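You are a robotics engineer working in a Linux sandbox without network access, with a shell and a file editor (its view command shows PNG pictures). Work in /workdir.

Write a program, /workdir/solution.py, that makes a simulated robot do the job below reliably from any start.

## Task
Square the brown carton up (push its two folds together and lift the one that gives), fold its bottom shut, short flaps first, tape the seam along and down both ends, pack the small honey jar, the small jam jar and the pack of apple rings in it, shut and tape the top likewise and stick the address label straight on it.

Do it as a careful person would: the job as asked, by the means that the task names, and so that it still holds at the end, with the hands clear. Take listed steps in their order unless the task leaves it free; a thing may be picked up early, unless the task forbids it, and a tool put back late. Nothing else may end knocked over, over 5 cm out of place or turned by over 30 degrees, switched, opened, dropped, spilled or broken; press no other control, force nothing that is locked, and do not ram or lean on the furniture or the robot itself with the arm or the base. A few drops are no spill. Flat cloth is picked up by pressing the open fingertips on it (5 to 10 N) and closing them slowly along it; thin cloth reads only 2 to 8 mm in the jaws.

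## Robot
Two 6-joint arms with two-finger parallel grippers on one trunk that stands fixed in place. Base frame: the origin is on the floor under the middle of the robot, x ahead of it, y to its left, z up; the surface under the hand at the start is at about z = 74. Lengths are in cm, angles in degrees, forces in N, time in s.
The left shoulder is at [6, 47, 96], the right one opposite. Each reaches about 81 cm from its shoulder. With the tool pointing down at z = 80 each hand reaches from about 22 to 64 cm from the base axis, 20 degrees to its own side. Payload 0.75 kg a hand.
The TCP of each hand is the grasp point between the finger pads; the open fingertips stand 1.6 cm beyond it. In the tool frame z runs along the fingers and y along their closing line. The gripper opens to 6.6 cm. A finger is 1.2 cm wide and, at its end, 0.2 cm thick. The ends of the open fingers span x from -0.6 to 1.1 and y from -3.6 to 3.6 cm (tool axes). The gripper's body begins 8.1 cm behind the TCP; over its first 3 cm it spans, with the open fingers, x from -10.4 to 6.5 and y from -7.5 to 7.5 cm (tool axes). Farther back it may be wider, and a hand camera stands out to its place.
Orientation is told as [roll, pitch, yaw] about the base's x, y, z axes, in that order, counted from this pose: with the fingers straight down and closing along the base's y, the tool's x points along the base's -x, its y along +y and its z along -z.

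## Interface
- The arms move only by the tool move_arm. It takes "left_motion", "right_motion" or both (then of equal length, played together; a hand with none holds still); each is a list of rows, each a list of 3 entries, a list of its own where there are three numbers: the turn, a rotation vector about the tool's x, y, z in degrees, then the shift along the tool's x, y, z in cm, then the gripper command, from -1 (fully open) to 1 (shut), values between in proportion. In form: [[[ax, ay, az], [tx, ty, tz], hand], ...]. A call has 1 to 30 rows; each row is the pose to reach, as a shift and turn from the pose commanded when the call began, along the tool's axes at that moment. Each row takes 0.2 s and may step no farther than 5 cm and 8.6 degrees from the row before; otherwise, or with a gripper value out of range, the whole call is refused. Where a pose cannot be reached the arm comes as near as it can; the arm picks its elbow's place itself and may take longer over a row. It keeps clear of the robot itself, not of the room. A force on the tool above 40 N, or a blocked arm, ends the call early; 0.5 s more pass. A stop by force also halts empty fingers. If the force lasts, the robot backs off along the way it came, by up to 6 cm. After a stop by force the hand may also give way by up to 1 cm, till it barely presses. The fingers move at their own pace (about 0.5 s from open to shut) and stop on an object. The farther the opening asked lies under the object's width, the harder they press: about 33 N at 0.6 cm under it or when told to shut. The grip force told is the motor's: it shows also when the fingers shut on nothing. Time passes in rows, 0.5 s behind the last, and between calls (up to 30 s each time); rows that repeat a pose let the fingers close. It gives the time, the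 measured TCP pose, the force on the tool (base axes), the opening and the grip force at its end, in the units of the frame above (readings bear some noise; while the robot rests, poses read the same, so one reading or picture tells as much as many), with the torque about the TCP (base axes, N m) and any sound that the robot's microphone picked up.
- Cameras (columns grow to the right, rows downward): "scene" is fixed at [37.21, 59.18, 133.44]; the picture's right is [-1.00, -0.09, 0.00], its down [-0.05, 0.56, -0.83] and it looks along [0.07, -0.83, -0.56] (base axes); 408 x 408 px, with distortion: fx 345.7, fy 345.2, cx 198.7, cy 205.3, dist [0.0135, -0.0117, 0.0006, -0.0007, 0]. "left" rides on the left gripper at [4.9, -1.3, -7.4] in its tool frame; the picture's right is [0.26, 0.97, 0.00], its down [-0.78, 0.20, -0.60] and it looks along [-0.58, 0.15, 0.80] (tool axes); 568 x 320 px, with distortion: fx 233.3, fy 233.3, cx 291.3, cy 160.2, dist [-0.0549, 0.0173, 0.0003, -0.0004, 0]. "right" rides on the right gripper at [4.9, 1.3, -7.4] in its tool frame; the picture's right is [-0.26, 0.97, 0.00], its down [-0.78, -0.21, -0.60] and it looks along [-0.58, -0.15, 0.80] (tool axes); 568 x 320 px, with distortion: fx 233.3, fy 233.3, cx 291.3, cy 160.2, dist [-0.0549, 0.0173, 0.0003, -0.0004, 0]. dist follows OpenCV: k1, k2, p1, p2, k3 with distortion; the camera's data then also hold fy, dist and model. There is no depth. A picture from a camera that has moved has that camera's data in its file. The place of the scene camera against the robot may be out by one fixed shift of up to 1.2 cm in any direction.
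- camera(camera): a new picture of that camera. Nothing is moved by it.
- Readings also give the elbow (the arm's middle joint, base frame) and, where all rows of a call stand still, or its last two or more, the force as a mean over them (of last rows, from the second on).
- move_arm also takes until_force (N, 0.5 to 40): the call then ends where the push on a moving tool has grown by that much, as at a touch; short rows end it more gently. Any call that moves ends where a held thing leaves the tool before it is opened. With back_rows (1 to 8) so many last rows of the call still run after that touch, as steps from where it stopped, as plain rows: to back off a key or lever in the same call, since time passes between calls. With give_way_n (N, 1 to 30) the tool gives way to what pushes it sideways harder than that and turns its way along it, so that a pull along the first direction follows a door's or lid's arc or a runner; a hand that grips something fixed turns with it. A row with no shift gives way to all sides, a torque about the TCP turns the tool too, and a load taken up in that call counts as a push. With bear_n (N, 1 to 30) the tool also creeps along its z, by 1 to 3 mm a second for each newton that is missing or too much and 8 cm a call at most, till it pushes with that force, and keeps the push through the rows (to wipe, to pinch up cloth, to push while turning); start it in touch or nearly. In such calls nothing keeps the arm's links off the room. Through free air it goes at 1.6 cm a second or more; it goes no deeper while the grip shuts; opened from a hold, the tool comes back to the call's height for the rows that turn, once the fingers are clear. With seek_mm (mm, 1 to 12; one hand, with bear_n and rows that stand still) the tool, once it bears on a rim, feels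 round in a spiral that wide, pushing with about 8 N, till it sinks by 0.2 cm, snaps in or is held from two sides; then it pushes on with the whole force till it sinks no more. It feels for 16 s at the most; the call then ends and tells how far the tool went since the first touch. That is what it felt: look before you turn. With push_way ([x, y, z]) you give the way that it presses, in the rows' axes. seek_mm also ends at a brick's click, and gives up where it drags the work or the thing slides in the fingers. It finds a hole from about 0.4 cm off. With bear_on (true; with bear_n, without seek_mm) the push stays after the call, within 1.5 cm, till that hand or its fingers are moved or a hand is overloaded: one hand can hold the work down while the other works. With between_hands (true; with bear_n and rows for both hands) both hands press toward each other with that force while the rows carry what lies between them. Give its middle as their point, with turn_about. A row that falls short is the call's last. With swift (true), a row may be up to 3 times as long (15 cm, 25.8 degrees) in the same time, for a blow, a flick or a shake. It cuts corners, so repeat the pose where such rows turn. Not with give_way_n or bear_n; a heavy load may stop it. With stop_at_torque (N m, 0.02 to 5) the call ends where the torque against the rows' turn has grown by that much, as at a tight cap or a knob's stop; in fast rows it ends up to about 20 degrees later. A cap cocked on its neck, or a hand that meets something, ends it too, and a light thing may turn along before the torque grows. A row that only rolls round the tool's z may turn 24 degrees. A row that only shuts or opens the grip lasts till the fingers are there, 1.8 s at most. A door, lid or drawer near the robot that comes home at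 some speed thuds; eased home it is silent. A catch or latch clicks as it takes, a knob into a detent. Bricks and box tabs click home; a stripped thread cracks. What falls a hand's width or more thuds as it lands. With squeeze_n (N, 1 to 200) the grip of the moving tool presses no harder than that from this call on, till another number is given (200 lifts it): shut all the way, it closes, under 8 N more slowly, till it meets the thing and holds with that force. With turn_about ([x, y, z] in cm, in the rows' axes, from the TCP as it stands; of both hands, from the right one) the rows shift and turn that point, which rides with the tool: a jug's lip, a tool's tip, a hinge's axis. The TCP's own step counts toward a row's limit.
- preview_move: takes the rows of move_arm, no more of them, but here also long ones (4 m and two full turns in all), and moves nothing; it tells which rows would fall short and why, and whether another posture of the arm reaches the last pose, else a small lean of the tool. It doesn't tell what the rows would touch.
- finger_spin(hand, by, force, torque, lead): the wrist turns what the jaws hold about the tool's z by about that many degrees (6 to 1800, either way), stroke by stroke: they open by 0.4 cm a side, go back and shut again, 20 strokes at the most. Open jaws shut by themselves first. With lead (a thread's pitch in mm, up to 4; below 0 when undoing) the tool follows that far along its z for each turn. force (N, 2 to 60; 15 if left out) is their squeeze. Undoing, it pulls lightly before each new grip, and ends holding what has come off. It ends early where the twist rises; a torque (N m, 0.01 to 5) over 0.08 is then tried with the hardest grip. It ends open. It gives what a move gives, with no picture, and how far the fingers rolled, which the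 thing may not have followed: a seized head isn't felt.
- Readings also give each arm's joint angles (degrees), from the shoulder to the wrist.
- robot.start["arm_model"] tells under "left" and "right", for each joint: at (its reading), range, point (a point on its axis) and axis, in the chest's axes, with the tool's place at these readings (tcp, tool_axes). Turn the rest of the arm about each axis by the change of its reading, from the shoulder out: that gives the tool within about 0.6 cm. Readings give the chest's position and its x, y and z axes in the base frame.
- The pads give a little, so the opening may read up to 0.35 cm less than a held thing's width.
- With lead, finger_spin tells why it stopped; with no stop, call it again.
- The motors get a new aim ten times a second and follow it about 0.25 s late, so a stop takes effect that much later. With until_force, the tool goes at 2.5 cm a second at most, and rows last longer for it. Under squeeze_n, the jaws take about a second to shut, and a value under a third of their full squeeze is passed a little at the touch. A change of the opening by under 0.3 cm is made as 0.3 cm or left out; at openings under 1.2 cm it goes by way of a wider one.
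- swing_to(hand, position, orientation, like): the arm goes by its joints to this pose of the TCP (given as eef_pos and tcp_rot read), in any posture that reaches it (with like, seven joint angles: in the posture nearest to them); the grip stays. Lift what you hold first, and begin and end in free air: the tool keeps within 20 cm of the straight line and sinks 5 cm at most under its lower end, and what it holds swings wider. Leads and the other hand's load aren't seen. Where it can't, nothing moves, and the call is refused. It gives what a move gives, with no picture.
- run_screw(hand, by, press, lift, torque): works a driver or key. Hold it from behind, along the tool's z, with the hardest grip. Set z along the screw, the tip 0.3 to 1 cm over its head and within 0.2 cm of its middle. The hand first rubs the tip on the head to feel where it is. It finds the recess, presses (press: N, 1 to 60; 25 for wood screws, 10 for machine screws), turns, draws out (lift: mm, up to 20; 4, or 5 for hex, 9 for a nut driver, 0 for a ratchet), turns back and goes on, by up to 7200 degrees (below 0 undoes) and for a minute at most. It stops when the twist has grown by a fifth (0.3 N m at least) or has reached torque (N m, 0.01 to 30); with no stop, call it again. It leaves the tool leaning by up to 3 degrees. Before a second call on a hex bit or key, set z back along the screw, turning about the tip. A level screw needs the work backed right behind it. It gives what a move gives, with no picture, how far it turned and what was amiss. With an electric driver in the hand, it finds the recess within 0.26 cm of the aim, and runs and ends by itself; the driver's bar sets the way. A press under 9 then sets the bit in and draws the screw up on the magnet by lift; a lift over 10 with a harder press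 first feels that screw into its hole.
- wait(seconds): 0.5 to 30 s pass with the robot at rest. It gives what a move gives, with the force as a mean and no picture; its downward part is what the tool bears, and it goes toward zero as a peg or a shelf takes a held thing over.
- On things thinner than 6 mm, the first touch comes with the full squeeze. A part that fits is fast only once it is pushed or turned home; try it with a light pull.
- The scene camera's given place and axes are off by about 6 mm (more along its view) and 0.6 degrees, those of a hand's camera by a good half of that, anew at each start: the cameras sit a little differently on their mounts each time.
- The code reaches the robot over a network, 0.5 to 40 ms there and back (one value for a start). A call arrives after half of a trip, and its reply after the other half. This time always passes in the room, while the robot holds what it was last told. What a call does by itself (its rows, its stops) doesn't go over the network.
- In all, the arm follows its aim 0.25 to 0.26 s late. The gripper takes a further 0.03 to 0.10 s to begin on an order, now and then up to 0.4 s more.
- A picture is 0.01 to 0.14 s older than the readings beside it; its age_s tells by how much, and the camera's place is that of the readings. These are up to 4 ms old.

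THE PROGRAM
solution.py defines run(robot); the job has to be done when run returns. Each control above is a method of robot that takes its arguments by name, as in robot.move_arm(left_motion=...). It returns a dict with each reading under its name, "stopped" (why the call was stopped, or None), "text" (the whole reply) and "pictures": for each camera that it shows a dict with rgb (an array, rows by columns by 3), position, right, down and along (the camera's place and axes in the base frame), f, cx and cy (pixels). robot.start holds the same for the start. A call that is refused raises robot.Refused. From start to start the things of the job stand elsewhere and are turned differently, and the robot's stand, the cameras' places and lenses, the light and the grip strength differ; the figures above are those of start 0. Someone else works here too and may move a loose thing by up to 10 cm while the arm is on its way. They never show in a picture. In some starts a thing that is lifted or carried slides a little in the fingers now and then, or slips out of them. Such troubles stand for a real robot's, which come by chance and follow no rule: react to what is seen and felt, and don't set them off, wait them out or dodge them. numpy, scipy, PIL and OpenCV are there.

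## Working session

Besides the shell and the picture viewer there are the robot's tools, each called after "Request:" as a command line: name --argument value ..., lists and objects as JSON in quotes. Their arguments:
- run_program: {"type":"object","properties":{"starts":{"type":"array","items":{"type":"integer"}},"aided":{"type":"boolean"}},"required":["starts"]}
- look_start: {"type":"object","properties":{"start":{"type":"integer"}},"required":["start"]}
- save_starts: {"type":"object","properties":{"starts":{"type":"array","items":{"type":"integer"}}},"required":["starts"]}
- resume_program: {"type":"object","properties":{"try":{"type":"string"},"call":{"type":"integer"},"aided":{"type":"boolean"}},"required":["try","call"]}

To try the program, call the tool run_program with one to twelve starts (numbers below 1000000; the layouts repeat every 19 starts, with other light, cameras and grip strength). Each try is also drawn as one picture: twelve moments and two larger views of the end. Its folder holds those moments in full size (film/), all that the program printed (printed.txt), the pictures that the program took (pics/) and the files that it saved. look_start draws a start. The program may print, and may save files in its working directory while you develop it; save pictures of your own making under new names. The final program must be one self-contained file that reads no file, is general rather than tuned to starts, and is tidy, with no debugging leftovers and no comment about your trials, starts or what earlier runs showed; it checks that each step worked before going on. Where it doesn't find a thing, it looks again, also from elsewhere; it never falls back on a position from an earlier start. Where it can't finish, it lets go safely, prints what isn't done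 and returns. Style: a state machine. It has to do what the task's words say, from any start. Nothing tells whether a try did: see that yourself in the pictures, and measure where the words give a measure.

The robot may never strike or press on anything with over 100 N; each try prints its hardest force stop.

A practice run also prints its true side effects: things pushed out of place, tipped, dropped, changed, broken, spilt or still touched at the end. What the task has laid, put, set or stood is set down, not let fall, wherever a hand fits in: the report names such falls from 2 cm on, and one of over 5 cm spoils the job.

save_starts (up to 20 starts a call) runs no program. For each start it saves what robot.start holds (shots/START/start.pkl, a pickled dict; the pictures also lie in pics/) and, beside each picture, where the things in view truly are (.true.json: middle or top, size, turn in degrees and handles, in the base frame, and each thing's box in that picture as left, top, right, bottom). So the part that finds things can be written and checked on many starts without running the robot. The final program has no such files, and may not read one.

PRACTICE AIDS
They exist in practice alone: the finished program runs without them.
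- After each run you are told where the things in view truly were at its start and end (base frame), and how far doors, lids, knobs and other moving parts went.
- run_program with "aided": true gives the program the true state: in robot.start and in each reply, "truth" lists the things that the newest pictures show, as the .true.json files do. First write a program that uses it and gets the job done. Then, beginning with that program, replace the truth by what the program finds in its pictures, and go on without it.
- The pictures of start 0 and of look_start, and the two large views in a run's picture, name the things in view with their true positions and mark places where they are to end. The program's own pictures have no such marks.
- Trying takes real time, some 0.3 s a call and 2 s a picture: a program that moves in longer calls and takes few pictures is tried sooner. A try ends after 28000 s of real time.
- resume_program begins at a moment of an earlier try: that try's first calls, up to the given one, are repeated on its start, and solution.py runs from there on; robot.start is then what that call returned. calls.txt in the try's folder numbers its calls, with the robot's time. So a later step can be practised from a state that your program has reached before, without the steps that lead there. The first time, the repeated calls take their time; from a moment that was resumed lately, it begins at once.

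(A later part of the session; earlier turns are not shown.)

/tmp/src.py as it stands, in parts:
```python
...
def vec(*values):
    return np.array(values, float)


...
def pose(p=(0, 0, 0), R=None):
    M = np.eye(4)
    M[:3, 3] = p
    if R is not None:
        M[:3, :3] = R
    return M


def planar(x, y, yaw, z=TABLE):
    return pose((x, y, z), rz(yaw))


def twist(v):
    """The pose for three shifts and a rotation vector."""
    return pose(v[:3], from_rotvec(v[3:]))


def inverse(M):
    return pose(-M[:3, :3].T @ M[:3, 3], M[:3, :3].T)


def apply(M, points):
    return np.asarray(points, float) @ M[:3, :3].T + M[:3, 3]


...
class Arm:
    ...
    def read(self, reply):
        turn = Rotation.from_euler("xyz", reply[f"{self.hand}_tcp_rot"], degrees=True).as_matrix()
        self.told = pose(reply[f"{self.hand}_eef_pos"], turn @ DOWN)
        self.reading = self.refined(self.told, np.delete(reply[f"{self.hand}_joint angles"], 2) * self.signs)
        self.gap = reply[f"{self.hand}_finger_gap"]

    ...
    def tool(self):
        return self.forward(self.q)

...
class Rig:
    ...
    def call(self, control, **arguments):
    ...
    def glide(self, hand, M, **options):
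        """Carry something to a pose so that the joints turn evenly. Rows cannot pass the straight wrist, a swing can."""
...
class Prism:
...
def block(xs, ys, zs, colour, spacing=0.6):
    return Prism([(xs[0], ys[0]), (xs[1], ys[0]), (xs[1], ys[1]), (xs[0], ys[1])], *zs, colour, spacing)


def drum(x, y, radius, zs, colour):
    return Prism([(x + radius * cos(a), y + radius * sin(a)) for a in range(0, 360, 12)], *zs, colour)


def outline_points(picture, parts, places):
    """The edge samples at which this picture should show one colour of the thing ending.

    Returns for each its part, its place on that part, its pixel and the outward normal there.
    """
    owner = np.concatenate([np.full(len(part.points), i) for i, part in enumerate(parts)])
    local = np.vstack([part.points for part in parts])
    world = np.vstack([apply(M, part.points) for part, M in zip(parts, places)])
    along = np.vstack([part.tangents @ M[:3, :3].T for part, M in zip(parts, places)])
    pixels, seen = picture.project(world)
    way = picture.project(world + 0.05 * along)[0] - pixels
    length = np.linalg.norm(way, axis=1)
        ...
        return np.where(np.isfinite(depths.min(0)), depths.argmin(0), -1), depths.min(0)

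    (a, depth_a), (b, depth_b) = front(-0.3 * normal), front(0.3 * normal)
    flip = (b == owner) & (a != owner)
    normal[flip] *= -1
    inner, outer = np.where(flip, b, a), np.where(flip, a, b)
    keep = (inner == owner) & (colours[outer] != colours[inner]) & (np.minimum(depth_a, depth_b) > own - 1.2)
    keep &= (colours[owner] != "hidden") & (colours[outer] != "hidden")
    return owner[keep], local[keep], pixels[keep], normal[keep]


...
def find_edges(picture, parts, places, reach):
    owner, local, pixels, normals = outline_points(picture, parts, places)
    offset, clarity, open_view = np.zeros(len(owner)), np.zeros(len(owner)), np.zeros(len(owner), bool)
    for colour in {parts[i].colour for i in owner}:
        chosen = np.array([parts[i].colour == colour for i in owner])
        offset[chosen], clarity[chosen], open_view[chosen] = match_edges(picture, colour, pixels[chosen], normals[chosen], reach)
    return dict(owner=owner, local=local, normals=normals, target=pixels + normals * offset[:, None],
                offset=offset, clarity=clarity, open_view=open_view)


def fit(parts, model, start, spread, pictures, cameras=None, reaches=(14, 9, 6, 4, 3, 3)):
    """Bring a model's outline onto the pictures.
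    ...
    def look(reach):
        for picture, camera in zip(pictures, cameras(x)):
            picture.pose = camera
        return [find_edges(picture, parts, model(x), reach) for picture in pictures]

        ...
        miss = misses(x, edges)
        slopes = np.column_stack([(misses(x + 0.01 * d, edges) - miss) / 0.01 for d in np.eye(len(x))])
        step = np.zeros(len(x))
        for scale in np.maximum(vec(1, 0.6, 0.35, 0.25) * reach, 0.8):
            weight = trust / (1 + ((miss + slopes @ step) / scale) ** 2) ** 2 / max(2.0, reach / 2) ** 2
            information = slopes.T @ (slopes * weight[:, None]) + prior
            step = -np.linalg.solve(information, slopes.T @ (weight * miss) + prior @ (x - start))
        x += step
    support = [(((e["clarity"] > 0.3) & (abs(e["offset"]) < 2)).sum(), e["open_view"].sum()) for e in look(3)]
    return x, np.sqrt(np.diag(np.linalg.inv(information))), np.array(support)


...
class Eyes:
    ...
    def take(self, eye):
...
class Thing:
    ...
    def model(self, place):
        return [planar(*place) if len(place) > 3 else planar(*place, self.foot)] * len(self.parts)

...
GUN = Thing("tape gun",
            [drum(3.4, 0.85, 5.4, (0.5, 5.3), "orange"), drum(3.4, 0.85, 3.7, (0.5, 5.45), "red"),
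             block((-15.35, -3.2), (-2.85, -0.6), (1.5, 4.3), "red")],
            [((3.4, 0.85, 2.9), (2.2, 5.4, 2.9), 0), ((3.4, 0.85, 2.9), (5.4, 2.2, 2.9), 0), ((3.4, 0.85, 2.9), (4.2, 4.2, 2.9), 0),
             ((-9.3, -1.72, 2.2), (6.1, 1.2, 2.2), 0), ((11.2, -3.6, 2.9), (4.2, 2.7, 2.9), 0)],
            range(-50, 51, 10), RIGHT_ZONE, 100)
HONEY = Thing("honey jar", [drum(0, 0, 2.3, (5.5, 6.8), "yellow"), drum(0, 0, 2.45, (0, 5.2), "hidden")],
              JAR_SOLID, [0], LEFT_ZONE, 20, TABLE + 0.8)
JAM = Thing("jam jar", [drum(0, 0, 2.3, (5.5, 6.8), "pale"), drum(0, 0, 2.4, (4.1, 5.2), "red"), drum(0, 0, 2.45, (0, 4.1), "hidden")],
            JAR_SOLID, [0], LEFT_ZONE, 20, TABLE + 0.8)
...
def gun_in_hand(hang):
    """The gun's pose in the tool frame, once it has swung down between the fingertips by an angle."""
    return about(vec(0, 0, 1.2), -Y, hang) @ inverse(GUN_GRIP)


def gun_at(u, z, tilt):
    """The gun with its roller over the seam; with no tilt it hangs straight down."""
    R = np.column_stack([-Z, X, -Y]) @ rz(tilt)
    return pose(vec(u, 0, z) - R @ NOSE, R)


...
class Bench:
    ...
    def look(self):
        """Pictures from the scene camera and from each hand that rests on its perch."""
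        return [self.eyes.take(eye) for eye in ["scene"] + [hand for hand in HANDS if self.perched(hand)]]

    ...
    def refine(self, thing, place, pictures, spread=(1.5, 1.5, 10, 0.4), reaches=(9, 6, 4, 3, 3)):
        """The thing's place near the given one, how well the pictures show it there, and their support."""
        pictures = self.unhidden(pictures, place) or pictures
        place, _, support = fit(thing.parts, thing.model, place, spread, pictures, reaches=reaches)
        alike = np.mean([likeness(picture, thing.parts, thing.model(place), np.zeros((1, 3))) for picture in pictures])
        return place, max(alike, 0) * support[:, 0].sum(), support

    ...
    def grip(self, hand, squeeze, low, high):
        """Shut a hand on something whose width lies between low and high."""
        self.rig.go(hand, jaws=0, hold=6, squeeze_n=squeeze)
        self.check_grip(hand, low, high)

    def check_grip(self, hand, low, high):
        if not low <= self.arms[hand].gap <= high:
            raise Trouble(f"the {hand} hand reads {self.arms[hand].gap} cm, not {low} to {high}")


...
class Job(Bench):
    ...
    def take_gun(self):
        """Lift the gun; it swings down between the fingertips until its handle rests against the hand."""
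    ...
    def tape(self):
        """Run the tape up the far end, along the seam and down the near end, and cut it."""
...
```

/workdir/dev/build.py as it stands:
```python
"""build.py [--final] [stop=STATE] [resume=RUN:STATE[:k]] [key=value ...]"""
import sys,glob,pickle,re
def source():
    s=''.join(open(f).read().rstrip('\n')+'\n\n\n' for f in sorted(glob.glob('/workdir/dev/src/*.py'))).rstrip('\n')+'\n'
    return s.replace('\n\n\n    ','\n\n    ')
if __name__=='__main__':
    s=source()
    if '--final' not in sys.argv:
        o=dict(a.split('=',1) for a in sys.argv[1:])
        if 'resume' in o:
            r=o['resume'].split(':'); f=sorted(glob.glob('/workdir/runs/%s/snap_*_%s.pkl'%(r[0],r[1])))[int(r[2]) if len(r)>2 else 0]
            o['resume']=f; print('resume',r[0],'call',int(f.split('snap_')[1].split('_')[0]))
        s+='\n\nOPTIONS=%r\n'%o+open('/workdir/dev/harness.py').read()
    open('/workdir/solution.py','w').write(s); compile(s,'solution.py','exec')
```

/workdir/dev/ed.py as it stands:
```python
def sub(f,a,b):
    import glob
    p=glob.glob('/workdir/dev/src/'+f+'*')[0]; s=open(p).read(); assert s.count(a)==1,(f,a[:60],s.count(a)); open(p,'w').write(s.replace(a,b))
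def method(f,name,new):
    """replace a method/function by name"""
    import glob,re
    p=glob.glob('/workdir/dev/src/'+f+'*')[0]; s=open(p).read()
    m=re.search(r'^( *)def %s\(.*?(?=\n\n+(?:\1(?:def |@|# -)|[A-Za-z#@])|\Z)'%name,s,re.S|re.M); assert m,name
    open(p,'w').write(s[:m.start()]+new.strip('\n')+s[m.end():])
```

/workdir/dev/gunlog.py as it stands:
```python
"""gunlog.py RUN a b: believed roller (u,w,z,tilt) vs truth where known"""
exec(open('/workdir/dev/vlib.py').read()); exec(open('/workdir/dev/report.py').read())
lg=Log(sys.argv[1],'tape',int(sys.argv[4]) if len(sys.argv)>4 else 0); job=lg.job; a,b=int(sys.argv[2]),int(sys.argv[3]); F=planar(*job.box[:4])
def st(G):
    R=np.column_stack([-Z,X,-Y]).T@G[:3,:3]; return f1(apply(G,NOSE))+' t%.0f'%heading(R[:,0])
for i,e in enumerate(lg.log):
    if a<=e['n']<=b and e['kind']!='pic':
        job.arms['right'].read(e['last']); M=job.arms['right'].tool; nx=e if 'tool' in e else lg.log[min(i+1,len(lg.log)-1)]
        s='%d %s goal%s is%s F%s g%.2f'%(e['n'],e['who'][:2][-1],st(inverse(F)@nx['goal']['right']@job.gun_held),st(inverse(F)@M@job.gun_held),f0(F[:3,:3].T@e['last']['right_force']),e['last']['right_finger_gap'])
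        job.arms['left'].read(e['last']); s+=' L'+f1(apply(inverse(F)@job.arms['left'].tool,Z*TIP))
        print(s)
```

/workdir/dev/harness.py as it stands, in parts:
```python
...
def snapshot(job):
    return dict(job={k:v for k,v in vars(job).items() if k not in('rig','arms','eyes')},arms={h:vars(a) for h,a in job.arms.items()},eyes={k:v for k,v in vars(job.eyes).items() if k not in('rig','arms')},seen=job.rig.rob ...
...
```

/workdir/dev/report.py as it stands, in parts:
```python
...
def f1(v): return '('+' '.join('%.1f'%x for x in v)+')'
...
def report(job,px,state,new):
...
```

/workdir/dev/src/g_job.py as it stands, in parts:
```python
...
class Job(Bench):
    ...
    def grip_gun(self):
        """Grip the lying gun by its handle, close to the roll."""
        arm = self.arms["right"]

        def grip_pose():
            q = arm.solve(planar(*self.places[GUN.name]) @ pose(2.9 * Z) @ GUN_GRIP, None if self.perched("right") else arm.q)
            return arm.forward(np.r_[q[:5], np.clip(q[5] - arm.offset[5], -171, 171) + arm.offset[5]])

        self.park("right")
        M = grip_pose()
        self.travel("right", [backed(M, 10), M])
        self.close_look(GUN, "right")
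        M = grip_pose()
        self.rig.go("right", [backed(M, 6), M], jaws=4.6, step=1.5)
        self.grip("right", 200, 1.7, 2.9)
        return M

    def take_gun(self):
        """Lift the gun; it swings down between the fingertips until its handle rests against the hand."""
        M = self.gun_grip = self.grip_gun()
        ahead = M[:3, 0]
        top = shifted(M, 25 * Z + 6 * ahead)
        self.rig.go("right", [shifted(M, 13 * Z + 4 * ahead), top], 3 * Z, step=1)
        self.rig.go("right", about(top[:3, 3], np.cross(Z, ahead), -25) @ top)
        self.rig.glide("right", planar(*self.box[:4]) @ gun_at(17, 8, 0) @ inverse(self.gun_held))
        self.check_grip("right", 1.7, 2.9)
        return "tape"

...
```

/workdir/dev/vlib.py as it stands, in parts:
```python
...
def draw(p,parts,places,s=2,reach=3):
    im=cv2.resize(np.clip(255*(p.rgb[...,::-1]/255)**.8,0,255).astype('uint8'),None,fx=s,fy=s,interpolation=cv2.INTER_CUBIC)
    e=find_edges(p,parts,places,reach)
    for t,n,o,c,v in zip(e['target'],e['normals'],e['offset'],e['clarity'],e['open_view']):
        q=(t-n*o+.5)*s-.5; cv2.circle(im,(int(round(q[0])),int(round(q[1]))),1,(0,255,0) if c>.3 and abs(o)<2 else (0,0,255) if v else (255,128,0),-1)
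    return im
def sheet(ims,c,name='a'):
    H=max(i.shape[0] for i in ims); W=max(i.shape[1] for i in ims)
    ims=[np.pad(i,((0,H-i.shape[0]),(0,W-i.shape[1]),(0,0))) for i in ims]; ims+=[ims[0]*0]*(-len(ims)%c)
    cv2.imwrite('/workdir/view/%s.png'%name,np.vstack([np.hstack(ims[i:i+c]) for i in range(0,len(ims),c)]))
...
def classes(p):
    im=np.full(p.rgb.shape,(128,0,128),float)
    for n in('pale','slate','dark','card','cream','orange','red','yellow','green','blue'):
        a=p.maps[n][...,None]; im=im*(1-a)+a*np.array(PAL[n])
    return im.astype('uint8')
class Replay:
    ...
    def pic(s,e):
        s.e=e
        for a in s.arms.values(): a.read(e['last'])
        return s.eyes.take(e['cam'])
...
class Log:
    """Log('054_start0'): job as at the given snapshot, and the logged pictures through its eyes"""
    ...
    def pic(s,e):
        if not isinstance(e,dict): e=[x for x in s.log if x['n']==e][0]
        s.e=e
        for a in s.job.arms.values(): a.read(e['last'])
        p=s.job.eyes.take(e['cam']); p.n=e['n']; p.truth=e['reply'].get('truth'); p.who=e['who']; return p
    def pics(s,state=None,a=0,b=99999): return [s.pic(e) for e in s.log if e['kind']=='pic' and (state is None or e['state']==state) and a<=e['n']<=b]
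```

```bash
cd /workdir
python3 - <<'E'
exec(open('/workdir/dev/ed.py').read())
sub('g','self.grip("right", 200, 1.7, 2.9)','self.grip("right", 15, 1.7, 2.9)')
sub('g','''        self.rig.glide("right", planar(*self.box[:4]) @ gun_at(17, 8, 0) @ inverse(self.gun_held))
        self.check_grip("right", 1.7, 2.9)''','''        self.grip("right", 200, 1.7, 2.9)
        self.rig.glide("right", planar(*self.box[:4]) @ gun_at(17, 8, 0) @ inverse(self.gun_held))
        self.check_grip("right", 1.7, 2.9)''')
E
cat > dev/x.py <<'E'
def gun_err(job,px):
    t=px.seen['red tape gun']; M=job.arms['right'].tool; G=M@job.gun_held
    return 'centre%s handle%s'%(f1(apply(inverse(G)@job.dev_T,t['centre'])),f1(apply(inverse(G)@job.dev_T,t['handles'][0])))
def experiment(job,px):
    job.take_gun()
    for eye in ('scene','right','left'): job.eyes.take(eye)
    print(gun_err(job,px))
    pickle.dump(dict(snapshot(job),n=px.n,state='tape',start=px.start,last=px.last),open('snap_%04d_%s.pkl'%(px.n,'tape'),'wb'))
    roll=job.roll
    def r(*a,**k):
        roll(*a,**k); job.eyes.take('scene'); job.eyes.take('right'); print(px.n,a[0][-1][:3],gun_err(job,px))
    job.roll=r
    job.tape(); del job.roll
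    return 'return_gun'
E
python3 dev/build.py resume=058_start0:take_gun exp=dev/x.py stop=label
```

```text
resume 058_start0 call 242
```

Request:
resume_program --try "058_start0" --call 242 --aided true

```text
start 0: the program ran to its end; ended at 632 s after 190 calls; force stops 0; side effects: none; picture: runs/061_start0/film.png
truly, at the start (base frame, cm): brown carton middle [49.7, -12.4, 74.2], turned -120.0 degrees; small honey jar middle [46.4, 12.6, 78.2], turned -84.0 degrees; brown carton inside top [46.1, -10.3, 81.3], turned -120.0 degrees; small jam jar middle [39.1, 11.8, 78.2], turned -84.0 degrees; pack of apple rings middle [31.8, 11.1, 78.3], turned -84.0 degrees; address label middle [58.0, 11.1, 81.5], turned -87.0 degrees; brown carton back bottom flap middle [35.5, -20.3, 75.1], turned to 0.0 degrees (shut 90.0, open 0.0); brown carton front bottom flap middle [42.5, -8.2, 74.2], turned to 0.0 degrees (shut 90.0, open 0.0); brown carton back wall middle [42.8, -24.5, 75.1], turned to 178.0 degrees (shut 90.0, open 0.0); brown carton left bottom flap middle [44.3, -5.8, 74.8], turned to 0.0 degrees (shut 90.0, open 0.0); farm goods board middle [39.1, 11.8, 74.4], turned -84.0 degrees; brown carton left wall middle [51.2, -9.8, 74.8], turned to 2.0 degrees (shut 90.0, open 0.0); brown carton back top flap middle [50.0, -28.7, 75.1], turned to 0.0 degrees (shut 90.0, open 0.0); brown carton front top flap middle [57.0, -16.6, 74.2], turned to 0.0 degrees (shut 90.0, open 0.0); brown carton left top flap middle [58.2, -13.8, 74.8], turned to 0.0 degrees (shut 90.0, open 0.0)
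truly, at the end (base frame, cm): brown carton middle [44.0, -12.6, 79.0], turned -50.0 degrees; small honey jar middle [38.5, -11.4, 78.1], turned 79.0 degrees; small jam jar middle [39.1, 11.8, 78.2], turned -84.0 degrees; pack of apple rings middle [31.8, 11.1, 78.3], turned -84.0 degrees; address label middle [58.0, 11.1, 81.5], turned -87.0 degrees; brown carton right top flap middle [45.1, -25.1, 87.0], turned to 0.0 degrees (shut 90.0, open 0.0); brown carton back top flap middle [33.1, -22.0, 87.4], turned to 0.1 degrees (shut 90.0, open 0.0); red tape gun middle [44.5, -47.8, 76.9], turned 7.0 degrees; brown carton right wall middle [45.1, -25.1, 79.0], turned to 89.7 degrees (shut 90.0, open 0.0); brown carton back wall middle [33.1, -22.0, 79.0], turned to 90.3 degrees (shut 90.0, open 0.0); brown carton front top flap middle [44.1, -12.6, 87.4], turned to -0.4 degrees (shut 90.0, open 0.0); brown carton right bottom flap middle [42.8, -22.4, 74.6], turned to 89.9 degrees (shut 90.0, open 0.0); brown carton left top flap middle [32.0, -9.5, 87.0], turned to -0.0 degrees (shut 90.0, open 0.0); brown carton back bottom flap middle [35.8, -19.7, 74.2], turned to 90.2 degrees (shut 90.0, open 0.0); brown carton front bottom flap middle [41.3, -14.9, 74.2], turned to 90.2 degrees (shut 90.0, open 0.0); brown carton left wall middle [32.0, -9.5, 79.0], turned to 89.7 degrees (shut 90.0, open 0.0)
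truly, parts that move: brown carton back bottom flap turns from 90 (shut) to 0 (open) degrees: 0 at the start, 0 to 90.4 on the way, 90.2 at the end; brown carton front bottom flap turns from 90 (shut) to 0 (open) degrees: 0 at the start, 0 to 90.3 on the way, 90.2 at the end; brown carton back wall turns from 90 (shut) to 0 (open) degrees: 178 at the start, 90.1 to 178 on the way, 90.3 at the end; brown carton left bottom flap turns from 90 (shut) to 0 (open) degrees: 0 at the start, 0 to 90 on the way, 89.8 at the end; brown carton left wall turns from 90 (shut) to 0 (open) degrees: 2 at the start, 2 to 89.9 on the way, 89.7 at the end; brown carton back top flap turns from 90 (shut) to 0 (open) degrees: 0 at the start, -1 to 3 on the way, 0.1 at the end; brown carton front top flap turns from 90 (shut) to 0 (open) degrees: 0 at the start, -0.4 to 1.1 on the way, -0.4 at the end; brown carton left top flap turns from 90 (shut) to 0 (open) degrees: 0 at the start, 0 to 0 on the way, -0 at the end
centre(-0.2 0.1 0.1) handle(-9.6 -1.7 0.2)
262 (13, -3.5, -62) centre(-0.1 0.1 0.1) handle(-9.5 -1.7 0.1)
  !! 263 roll:1474 heard: rip
266 (11.5, -3.5, -62) centre(-0.2 0.0 0.0) handle(-9.5 -1.8 0.2)
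  !! 267 roll:1474 heard: rip
270 (11.5, 0.5, -68) centre(-0.2 0.1 0.1) handle(-9.5 -1.8 0.1)
274 (11.3, 1.3, -65) centre(-0.2 0.1 0.1) handle(-9.5 -1.8 0.2)
278 (11.3, 2, -65) centre(-0.3 0.1 0.1) handle(-9.6 -1.8 0.2)
282 (11.3, 2.7, -65) centre(-0.2 0.1 0.1) handle(-9.5 -1.8 0.2)
286 (11.3, 3.4, -65) centre(-0.2 0.1 0.1) handle(-9.5 -1.8 0.2)
  !! 287 roll:1474 heard: rip
  !! 288 roll:1474 heard: rip, rip
291 (2, 1.5, -10) centre(-0.3 0.0 -0.0) handle(-9.7 -1.8 0.0)
  !! 295 roll:1474 heard: rip, rip, rip
  !! 296 roll:1474 heard: rip, rip
300 (-11.5, 0.3, 60) centre(0.3 0.1 -0.2) handle(-9.1 -1.5 -0.1)
  !! 301 roll:1474 heard: rip
304 (-11.5, -4.5, 66) centre(0.2 0.1 -0.1) handle(-9.1 -1.6 -0.2)
  !! 305 roll:1474 heard: snap
308 (np.float64(-11.885104169921386), -5, 25) centre(0.3 -0.1 -0.0) handle(-9.1 -1.5 -0.1)
312 (-16, 8, 0) centre(0.2 -0.1 -0.0) handle(-9.2 -1.6 -0.1)
320 (18, 10, 0) centre(0.4 -0.0 -0.0) handle(-9.0 -1.5 0.0)
332 return_gun>turn_over true(40.1 -18.4 -50.4)(90 90 90 90 90) err(-0.0 -0.1 -0.1)(-0 -10 0 1 0)
  !! 340 carry:1537 row 29 (left hand): the held thing left the tool; the commanded pose is now the measured one
  !! 345 turn_over:1554 row 2 (right hand): the held thing left the tool; the commanded pose is now the measured one
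350 turn_over>turn_round
365 turn_round>turn_round true(39.6 -17.9 -132.1)(90 0 -0 -1 0) err(-0.0 -0.0 0.4)(-0 1 -0 1 1)
370 turn_round>choose_good true(38.9 -16.8 -49.8)(90 0 0 0 -0) err(-0.0 -0.0 -0.2)(0 1 -0 1 -1)
370 choose_good>hand_over
385 hand_over>choose_good
385 choose_good>put_in
407 put_in>choose_good true(38.9 -16.8 -49.8)(90 0 0 0 -0) err(-0.1 0.0 -0.1)(0 1 -0 1 -1)
407 choose_good>hand_over
 CRASH 432 hand_over Trouble('the jam jar had to be looked for anew') [('run', 1736), ('step', 1226), ('hand_over', 1645), ('pick', 1606), ('close_look', 1186)]
```

```bash
cd /workdir; cat > /tmp/a.py <<'E'
exec(open('/workdir/dev/vlib.py').read())
lg=Log('061_start0','hand_over'); job=lg.job
P=lg.pics('hand_over',408,420)[:2]; print([(p.n,p.eye) for p in P])
pl=job.places[JAM.name]; print(pl)
pl2,q,s=job.refine(JAM,pl,P[:2],(1,1,5,.1),(14,9,6,4,3)); print(pl2,q,s)
ims=[draw(p,JAM.parts,JAM.model(pl2),1.3) for p in P[:2]]
for n in (254,256,258,290,299,307):
    e=[x for x in lg.log if x['kind']=='pic' and x['n']>=n][0]
    p=lg.pic(e); G=job.arms['right'].tool@job.gun_held
    ims.append(draw(p,GUN.parts,[G@pose(-2.9*Z)]*3,1.3)); print(p.n,p.eye)
sheet(ims[:6],2)
E
python3 /tmp/a.py
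```

```text
[(410, 'scene'), (412, 'left')]
[39.32 12.27 -0.91 74.76]
[39.32 12.34 -0.71 74.75] 26.249992996629288 [[33 54]
 [16 30]]
254 scene
256 right
258 left
291 right
300 right
308 right
```

View /workdir/view/a.png

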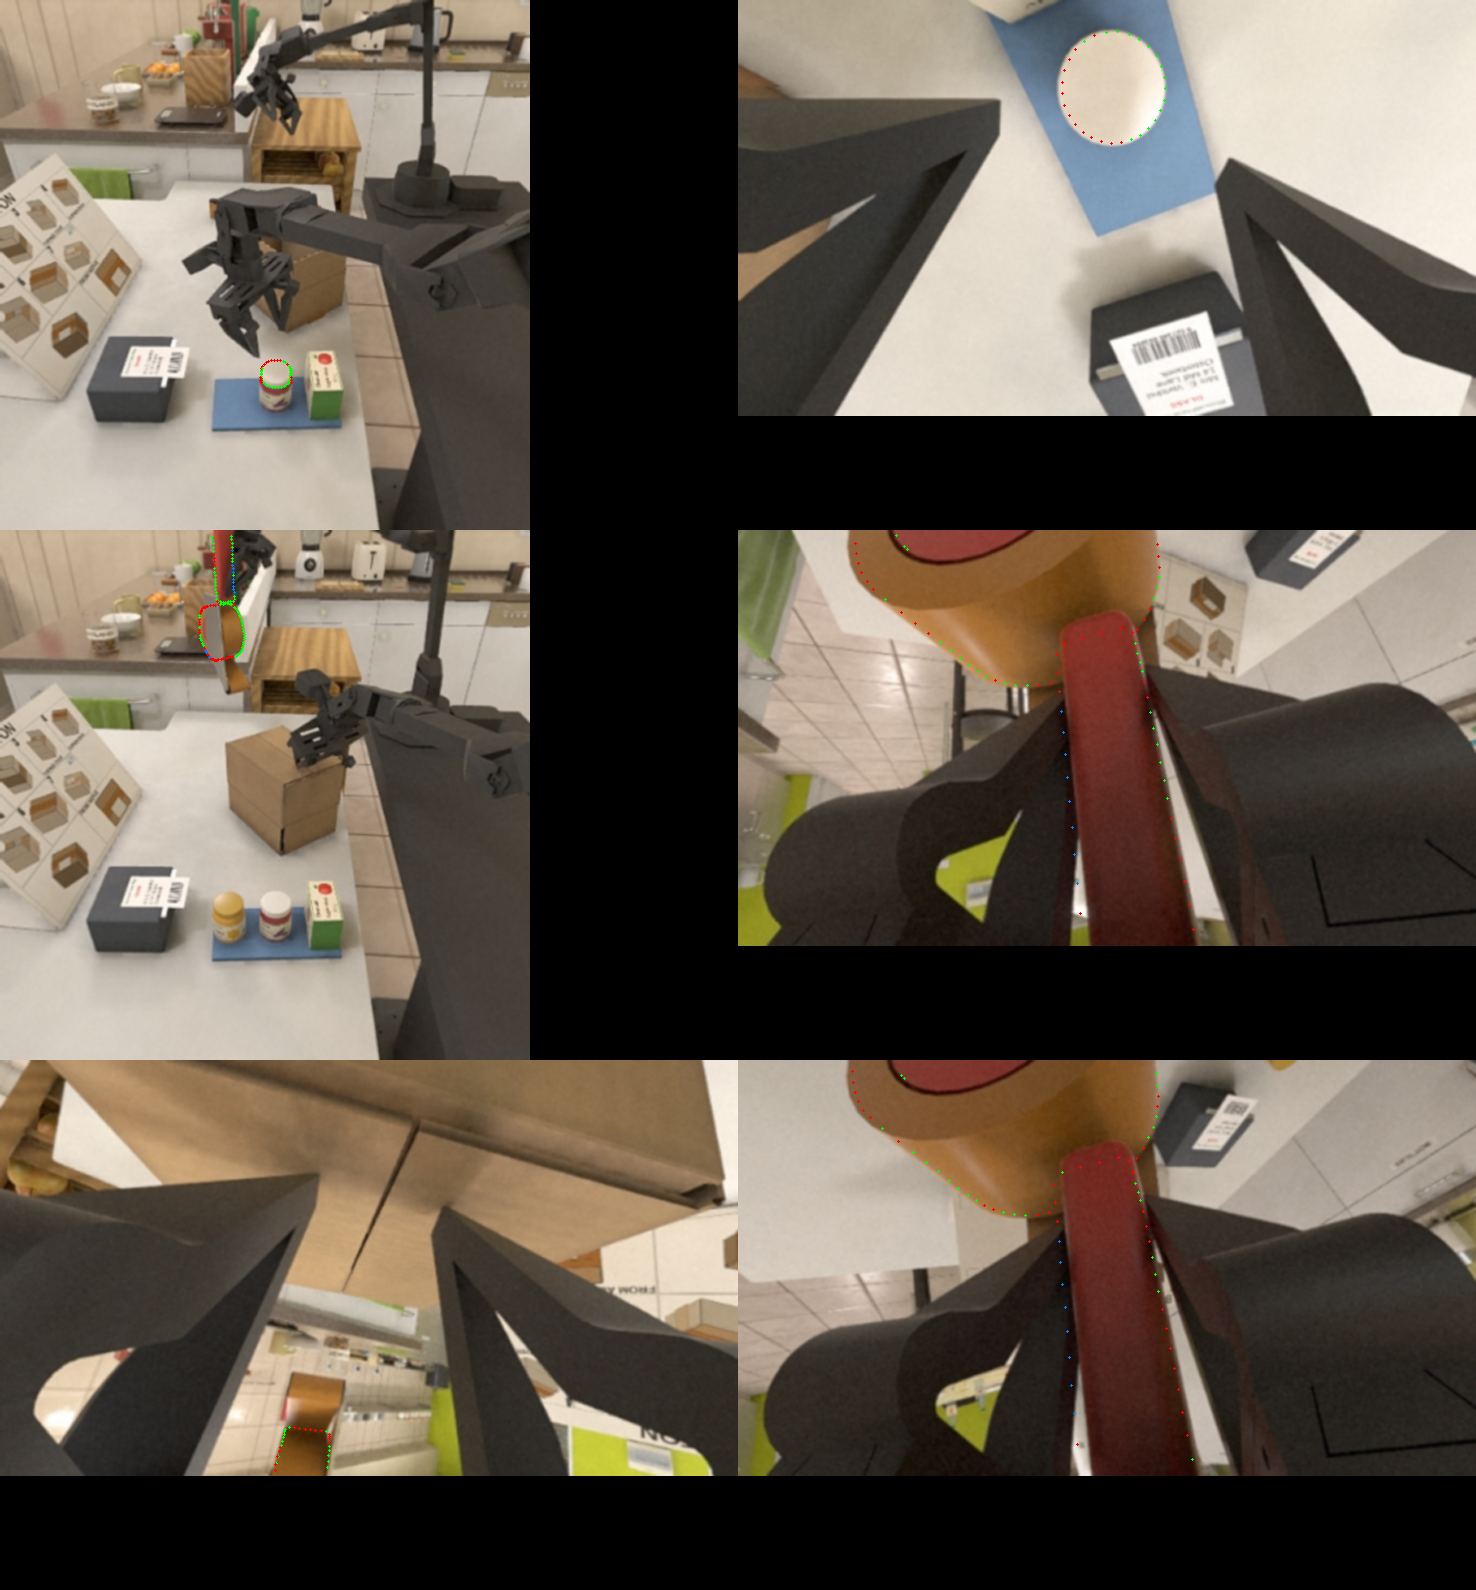

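```bash
cd /workdir; cat > /tmp/a.py <<'E'
exec(open('/workdir/dev/vlib.py').read()); exec(open('/workdir/dev/report.py').read())
lg=Log('061_start0','hand_over'); job=lg.job
for name,col,a,b in (('small honey jar','yellow',370,400),('small jam jar','pale',408,432)):
    for p in lg.pics(None,a,b):
        t=[x for x in p.truth if x['name']==name]
        if not t or p.eye=='scene': continue
        t=t[0]; c=apply(job.dev_T,t['centre']); out=[]
        for r in (2.2,2.3,2.4,2.5):
            parts=[drum(0,0,r,(5.5,6.8),col),drum(0,0,2.45,(0,5.2),'hidden')]
            x,_,s=fit(parts,lambda x:[planar(x[0],x[1],0,t['foot_top_z'][0])]*2,c[:2],(1,1),[p])
            e=find_edges(p,parts,[planar(x[0],x[1],0,t['foot_top_z'][0])]*2,5); ok=e['clarity']>.3
            out.append('%.1f'%e['offset'][ok].mean())
        print(name,p.n,p.eye,'dist %.0f'%np.linalg.norm(p.pose[:3,3]-c),t['size'],out,(x-c[:2]).round(2))
lg=Log('061_start0','tape'); job=lg.job
def held(x): return gun_in_hand(x[0])@twist(vec(x[1],0,x[2],x[3],0,x[4]))
for p in lg.pics(None,253,322):
    if p.eye!='right': continue
    M=job.arms['right'].tool
    t=[x for x in p.truth if 'gun' in x['name']][0]
    for st in (55,40):
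        x,sd,s=fit(GUN.parts,lambda x:[M@held(x)@pose(-2.9*Z)]*3,vec(st,0,0,0,0),(8,1,.5,1,1.5),[p],reaches=(40,25,16,10,8,6))
        G=M@held(x); print(p.n,x.round(1),sd.round(1),s,f1(apply(inverse(G)@job.dev_T,t['centre'])),f1(apply(inverse(G)@job.dev_T,t['handles'][0])),end=' | ')
    print()
E
python3 /tmp/a.py
```

```text
small honey jar 370 right dist 67 [5.0, 5.0, 6.8] ['0.0', '-0.2', '-0.5', '-0.8'] [-0.07 -0.6 ]
small honey jar 375 left dist 18 [5.0, 5.0, 6.8] ['1.1', '0.4', '-0.8', '-2.0'] [ 0.2  -0.11]
small honey jar 388 left dist 52 [5.0, 5.0, 6.8] ['0.1', '-0.1', '-0.4', '-0.8'] [0.03 0.42]
small honey jar 390 right dist 58 [5.0, 5.0, 6.8] ['nan', 'nan', 'nan', 'nan'] [0. 0.]
small honey jar 396 right dist 20 [5.0, 5.0, 6.8] ['0.3', '0.0', '-0.4', '-1.8'] [-0.19  0.15]
small jam jar 412 left dist 18 [5.0, 5.0, 6.8] ['1.0', '1.5', '-0.1', '-1.8'] [ 0.1  -0.13]
small jam jar 417 left dist 38 [5.0, 5.0, 6.8] ['0.4', '0.3', '0.0', '-0.4'] [-0.07  0.16]
small jam jar 421 left dist 35 [5.0, 5.0, 6.8] ['0.3', '0.2', '-0.0', '-0.6'] [-0.06 -0.14]
small jam jar 425 left dist 33 [5.0, 5.0, 6.8] ['0.2', '0.3', '0.1', '-0.5'] [-0.06  0.04]
small jam jar 429 left dist 38 [5.0, 5.0, 6.8] ['0.4', '0.3', '-0.0', '-0.6'] [-0.   -0.33]
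256 [58.  -1.3 -0.1 -0.2 -0.9] [3.3 0.6 0.5 1.  1.4] [[ 0 65]] (3.0 -0.9 0.3) (-6.3 -2.8 -0.1) | 256 [34.9  1.  -0.  -0.1  1.5] [2.  0.2 0.4 1.  0.5] [[ 8 59]] (0.5 -1.0 -2.2) (-8.3 -2.4 1.1) | 
262 [55.  0.  0.  0.  0.] [8.  1.  0.5 1.  1.5] [[0 0]] (25.8 5.0 -0.3) (19.9 12.4 -0.3) | 262 [40.  0.  0.  0.  0.] [8.  1.  0.5 1.  1.5] [[0 0]] (24.8 5.0 -8.1) (19.2 12.4 -6.6) | 
266 [55.  0.  0.  0.  0.] [8.  1.  0.5 1.  1.5] [[0 0]] (26.4 3.3 -0.4) (20.5 10.7 -0.2) | 266 [40.  0.  0.  0.  0.] [8.  1.  0.5 1.  1.5] [[0 0]] (25.4 3.3 -8.4) (19.8 10.7 -6.7) | 
270 [55.  0.  0.  0.  0.] [8.  1.  0.5 1.  1.5] [[0 0]] (23.2 3.0 -0.3) (18.3 11.1 -0.4) | 270 [40.  0.  0.  0.  0.] [8.  1.  0.5 1.  1.5] [[0 0]] (22.3 3.0 -7.5) (17.6 11.1 -6.3) | 
274 [58.9  1.1 -0.1 -0.  -0.1] [3.5 0.2 0.5 1.  1.5] [[4 7]] (20.7 2.6 1.3) (15.4 10.4 0.9) | 274 [40.  0.  0.  0.  0.] [8.  1.  0.5 1.  1.5] [[0 0]] (20.9 2.6 -7.3) (15.8 10.4 -6.0) | 
278 [57.7  0.  -0.   0.   0. ] [3.6 0.1 0.5 1.  1.5] [[2 5]] (20.7 2.6 0.8) (15.3 10.5 0.5) | 278 [40.  0.  0.  0.  0.] [8.  1.  0.5 1.  1.5] [[0 0]] (19.9 2.6 -7.0) (14.7 10.5 -5.6) | 
282 [56.8 -0.4 -0.   0.   0.1] [4.5 0.1 0.5 1.  1.5] [[2 5]] (20.6 2.6 0.3) (15.2 10.4 0.1) | 282 [40.  0.  0.  0.  0.] [8.  1.  0.5 1.  1.5] [[0 0]] (19.4 2.6 -6.9) (14.2 10.5 -5.5) | 
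286 [57.9 -0.8 -0.   0.   0.1] [3.8 0.2 0.5 1.  1.5] [[2 5]] (20.4 2.5 0.9) (15.2 10.4 0.5) | 286 [41.8  0.1 -0.  -0.  -0. ] [4.4 0.9 0.5 1.  1.5] [[1 5]] (18.9 2.6 -5.8) (13.7 10.5 -4.7) | 
291 [55.  0.  0.  0.  0.] [8.  1.  0.5 1.  1.5] [[ 0 10]] (9.8 -14.0 0.0) (0.2 -14.0 -0.0) | 291 [40.  0.  0.  0.  0.] [8.  1.  0.5 1.  1.5] [[0 6]] (9.5 -14.0 -3.7) (0.2 -14.0 -1.3) | 
300 [55.  0.  0.  0.  0.] [8.  1.  0.5 1.  1.5] [[0 0]] (13.2 -44.1 -0.2) (9.7 -53.0 -0.3) | 300 [40.  0.  0.  0.  0.] [8.  1.  0.5 1.  1.5] [[0 0]] (12.7 -44.1 -4.8) (9.3 -53.0 -3.9) | 
304 [55.  0.  0.  0.  0.] [8.  1.  0.5 1.  1.5] [[0 0]] (18.9 -45.3 -0.3) (16.6 -54.5 -0.4) | 304 [40.  0.  0.  0.  0.] [8.  1.  0.5 1.  1.5] [[0 0]] (18.2 -45.3 -6.4) (15.9 -54.5 -5.9) | 
308 [55.  0.  0.  0.  0.] [8.  1.  0.5 1.  1.5] [[0 0]] (14.5 -36.9 -0.2) (6.6 -42.1 -0.2) | 308 [40.  0.  0.  0.  0.] [8.  1.  0.5 1.  1.5] [[0 0]] (13.9 -36.9 -5.1) (6.3 -42.1 -3.0) | 
312 [55.  0.  0.  0.  0.] [8.  1.  0.5 1.  1.5] [[0 0]] (2.4 -34.2 -0.3) (-7.0 -35.7 -0.4) | 312 [40.  0.  0.  0.  0.] [8.  1.  0.5 1.  1.5] [[0 0]] (2.2 -34.2 -2.1) (-6.9 -35.7 0.3) | 
320 [53.7  0.7 -0.2  0.2 -0.3] [1.5 0.1 0.2 0.8 0.5] [[34 55]] (-0.3 -0.0 0.1) (-9.7 -1.6 0.3) | 320 [52.5  0.7 -0.3  0.2 -0.8] [1.3 0.1 0.2 0.8 0.5] [[38 57]] (-0.2 -0.0 0.1) (-9.6 -1.6 0.5) | 
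```

```bash
cd /workdir; python3 - <<'E'
exec(open('/workdir/dev/ed.py').read())
sub('d','drum(0, 0, 2.3, (5.5, 6.8), "yellow")','drum(0, 0, 2.35, (5.5, 6.8), "yellow")')
sub('d','drum(0, 0, 2.3, (5.5, 6.8), "pale")','drum(0, 0, 2.38, (5.5, 6.8), "pale")')
sub('c','''    return owner[keep], local[keep], pixels[keep], normal[keep]''','''    return owner[keep], local[keep], pixels[keep], normal[keep], picture.K[0, 0] / own[keep]''')
sub('c','its pixel and the outward normal there.','its pixel, the outward normal and the pixels per cm there.')
sub('c','owner, local, pixels, normals = outline_points','owner, local, pixels, normals, scale = outline_points')
sub('c','offset=offset, clarity=clarity, open_view=open_view)','offset=offset, clarity=clarity, open_view=open_view, found=(clarity > 0.3) & (abs(offset) < np.maximum(2, 0.2 * scale)))')
sub('c','''    support = [(((e["clarity"] > 0.3) & (abs(e["offset"]) < 2)).sum(), e["open_view"].sum()) for e in look(3)]''','''    support = [(e["found"].sum(), e["open_view"].sum()) for e in look(reaches[-1])]''')
E
cat > /tmp/a.py <<'E'
exec(open('/workdir/dev/vlib.py').read()); exec(open('/workdir/dev/report.py').read())
lg=Log('061_start0','tape'); job=lg.job
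def held(x): return gun_in_hand(x[0])@twist(vec(x[1],0,x[2],x[3],0,x[4]))
ims=[]
for e in lg.log:
    if e['kind']!='pic' or e['cam']!='right' or not 253<e['n']<322 or e['n'] in(274,278,282,270): continue
    p=lg.pic(e); M=job.arms['right'].tool
    t=[x for x in p.truth if 'gun' in x['name']][0]
    for st in (55,40):
        x,sd,s=fit(GUN.parts,lambda x:[M@held(x)@pose(-2.9*Z)]*3,vec(st,0,0,0,0),(8,1,.5,1,1.5),[p],reaches=(40,25,16,10,8,6))
        G=M@held(x); print(p.n,x.round(1),s,f1(apply(inverse(G)@job.dev_T,t['centre'])),f1(apply(inverse(G)@job.dev_T,t['handles'][0])),end=' | ')
    print()
    if p.n in(256,300): ims+=[draw(p,GUN.parts,[G@pose(-2.9*Z)]*3,1.2,6),cv2.resize(classes(p),None,fx=1.2,fy=1.2)]
sheet(ims,2)
E
python3 /tmp/a.py
```

```text
256 [53.5 -0.1 -0.   0.6  0.6] [[45 63]] (-0.1 0.1 -0.0) (-9.4 -1.6 0.3) | 256 [52.7 -0.1 -0.1  0.4  0.3] [[43 63]] (-0.1 0.1 -0.0) (-9.4 -1.6 0.5) | 
262 [51.4 -0.1 -0.4  0.6 -0.1] [[48 58]] (-0.0 0.1 0.2) (-9.3 -1.7 0.8) | 262 [50.4  0.  -0.4  0.3 -0.3] [[52 64]] (-0.1 0.1 0.2) (-9.4 -1.7 1.0) | 
266 [51.7 -0.1 -0.3  0.4  0.4] [[48 60]] (-0.1 0.0 0.1) (-9.4 -1.7 0.8) | 266 [49.3  0.3 -0.3 -0.   0.2] [[46 62]] (-0.5 0.0 -0.1) (-9.8 -1.8 1.0) | 
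286 [50.6 -0.1 -0.3  0.4  0.4] [[48 63]] (-0.1 0.1 0.1) (-9.4 -1.7 0.8) | 286 [47.9  0.2 -0.3  0.1  0.1] [[48 65]] (-0.3 0.1 -0.1) (-9.6 -1.7 1.1) | 
291 [52.9 -0.1 -0.2  0.5  0.7] [[46 62]] (-0.2 0.0 0.0) (-9.6 -1.7 0.4) | 291 [52.  -0.1 -0.3  0.5  0.4] [[46 60]] (-0.2 0.0 0.1) (-9.6 -1.7 0.6) | 
300 [51.4  0.4 -0.4  0.8 -1.3] [[48 53]] (-0.0 0.1 -0.1) (-9.3 -1.7 0.6) | 300 [50.9  0.3 -0.4  0.6 -1.4] [[48 52]] (0.0 0.1 -0.1) (-9.3 -1.7 0.6) | 
304 [49.6  0.4 -0.4  0.4 -0.8] [[38 55]] (-0.2 0.1 -0.2) (-9.5 -1.7 0.7) | 304 [40.9  1.1  0.3  0.1 -0.9] [[34 53]] (-0.9 0.1 -1.6) (-9.9 -1.7 0.7) | 
308 [51.   0.7 -0.5  0.7 -1.2] [[48 58]] (-0.4 -0.1 0.1) (-9.7 -1.7 0.8) | 308 [43.2  1.1 -0.2  0.2 -1.4] [[40 56]] (-0.8 -0.1 -0.8) (-9.9 -1.8 1.1) | 
312 [55.8  0.8  0.1  0.   0.6] [[44 60]] (-0.6 -0.1 -0.0) (-10.0 -1.5 -0.2) | 312 [52.8  0.7 -0.3  0.2 -0.7] [[40 56]] (-0.4 -0.1 0.1) (-9.8 -1.7 0.4) | 
320 [53.7  0.7 -0.2  0.2 -0.3] [[44 55]] (-0.3 -0.0 0.1) (-9.7 -1.6 0.3) | 320 [52.5  0.7 -0.3  0.2 -0.8] [[46 57]] (-0.2 -0.0 0.1) (-9.6 -1.6 0.5) | 
```

View /workdir/view/a.png

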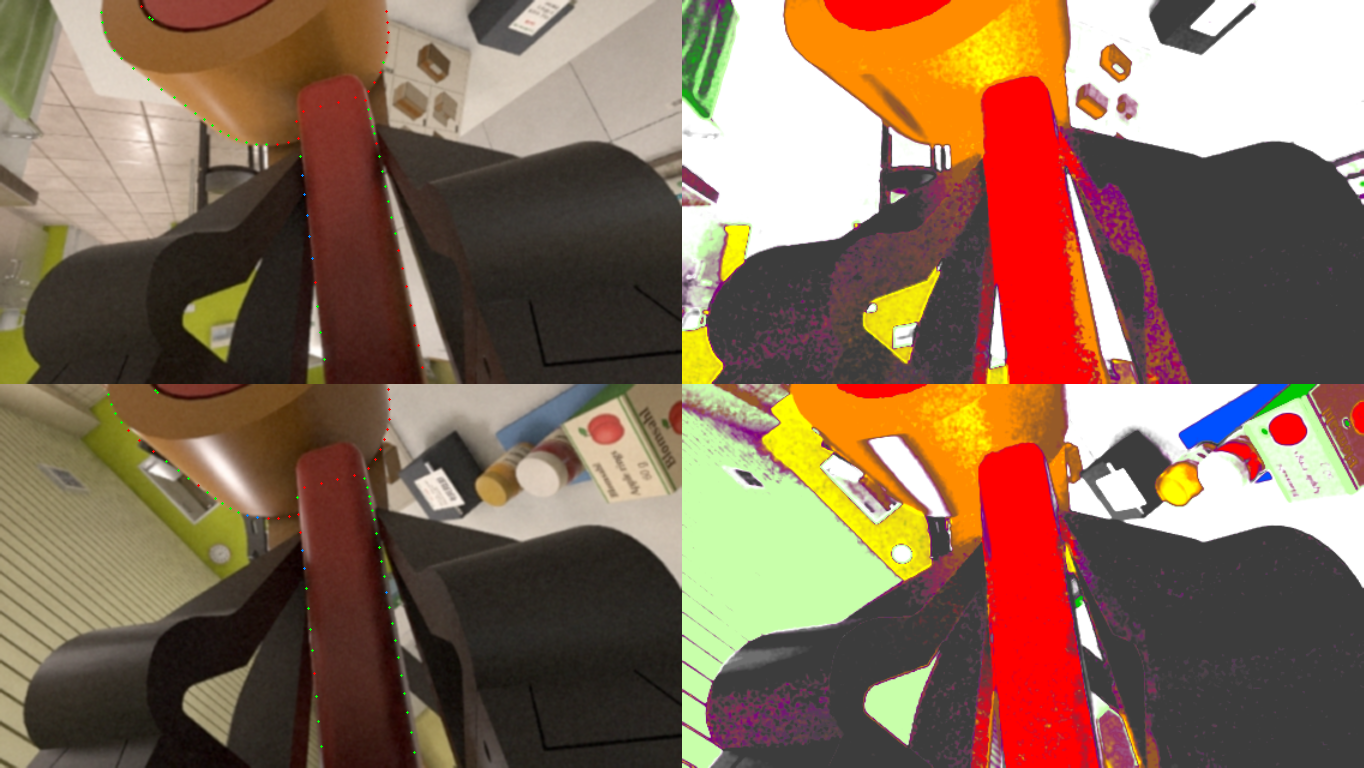

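```bash
cd /workdir; cat > /tmp/a.py <<'E'
exec(open('/workdir/dev/vlib.py').read()); exec(open('/workdir/dev/report.py').read())
lg=Log('061_start0','tape'); job=lg.job
def held(x): return gun_in_hand(x[0])@twist(vec(x[1],0,x[2],x[3],0,x[4]))
D=[]
for i,e in enumerate(lg.log):
    if e['kind']!='pic' or e['cam']!='right' or not 253<e['n']<322 or e['n'] in(274,278,282,270): continue
    p=lg.pic(e); M=job.arms['right'].tool; sc=lg.pic(lg.log[i-2]); t=[x for x in p.truth if 'gun' in x['name']][0]; D.append((p,sc,M,t))
def test(parts,both,show=False):
    out=[];sup=[]
    for p,sc,M,t in D:
        x,sd,s=fit(parts,lambda x:[M@held(x)@pose(-2.9*Z)]*len(parts),vec(55,0,0,0,0),(8,1,.3,1,1.5),[p,sc][:1+both],reaches=(25,16,10,8,6))
        G=inverse(M@held(x))@job.dev_T; c,h=apply(G,t['centre']),apply(G,t['handles'][0])-(-9.38,-1.72,0)
        out.append(np.r_[c+(c-h)*1.5,x[0],x[2]]); sup.append(s[0])
    out=np.array(out); return '%s sd %s %s'%(out.mean(0).round(2),out.std(0).round(2),np.sum(sup,0))
R=GUN.parts[:2]
print('roll',test(R,0)); print('roll+scene',test(R,1))
for xf,z0,z1,hw in ((-3.2,1.5,4.3,1.12),(-2.7,1.5,4.3,1.12),(-2.7,1.3,4.5,1.12),(-3.0,1.2,4.6,1.1),(-2.5,1.5,4.3,1.1),(-2.8,1.3,4.5,1.0),(-3.2,1.1,4.7,1.0)):
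    P=R+[block((-15.35,xf),(-1.72-hw,-1.72+hw),(z0,z1),'red')]
    print(xf,z0,z1,hw,test(P,0),'|',test(P,1))
E
python3 /tmp/a.py
```

```text
roll [-0.24 -0.04 -0.37 54.17  0.04] sd [0.13 0.21 0.27 0.83 0.04] [200 361]
roll+scene [-0.23 -0.08 -0.3  54.46  0.06] sd [0.12 0.18 0.18 0.57 0.03] [202 364]
-3.2 1.5 4.3 1.12 [-0.26 -0.09 -0.62 52.77 -0.17] sd [0.15 0.23 0.42 1.49 0.11] [455 587] | [-0.24 -0.17 -0.35 54.03 -0.03] sd [0.13 0.19 0.27 0.92 0.11] [420 557]
-2.7 1.5 4.3 1.12 [-0.3  -0.11 -0.64 52.78 -0.15] sd [0.12 0.21 0.4  1.39 0.11] [487 603] | [-0.22 -0.14 -0.28 54.44  0.03] sd [0.13 0.17 0.18 0.56 0.05] [468 569]
-2.7 1.3 4.5 1.12 [-0.3  -0.11 -0.72 52.34 -0.21] sd [0.11 0.22 0.38 1.27 0.09] [478 598] | [-0.2  -0.1  -0.26 54.63  0.07] sd [0.12 0.18 0.18 0.73 0.1 ] [395 520]
-3.0 1.2 4.6 1.1 [-0.32 -0.18 -0.69 52.44 -0.21] sd [0.13 0.26 0.47 1.74 0.14] [455 586] | [-0.22 -0.17 -0.19 54.91  0.1 ] sd [0.13 0.21 0.21 0.8  0.1 ] [405 528]
-2.5 1.5 4.3 1.1 [-0.29 -0.08 -0.63 52.83 -0.14] sd [0.1  0.17 0.34 1.05 0.07] [506 611] | [-0.21 -0.13 -0.33 54.21  0.  ] sd [0.12 0.15 0.19 0.49 0.06] [482 583]
-2.8 1.3 4.5 1.0 [-0.28 -0.18 -0.39 53.96 -0.01] sd [0.11 0.15 0.26 0.7  0.06] [487 601] | [-0.23 -0.21 -0.25 54.61  0.05] sd [0.12 0.12 0.19 0.6  0.08] [492 594]
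-3.2 1.1 4.7 1.0 [-0.3  -0.24 -0.39 53.89 -0.04] sd [0.13 0.19 0.37 1.27 0.11] [463 588] | [-0.27 -0.3  -0.23 54.63  0.04] sd [0.13 0.17 0.28 1.07 0.12] [457 576]
```

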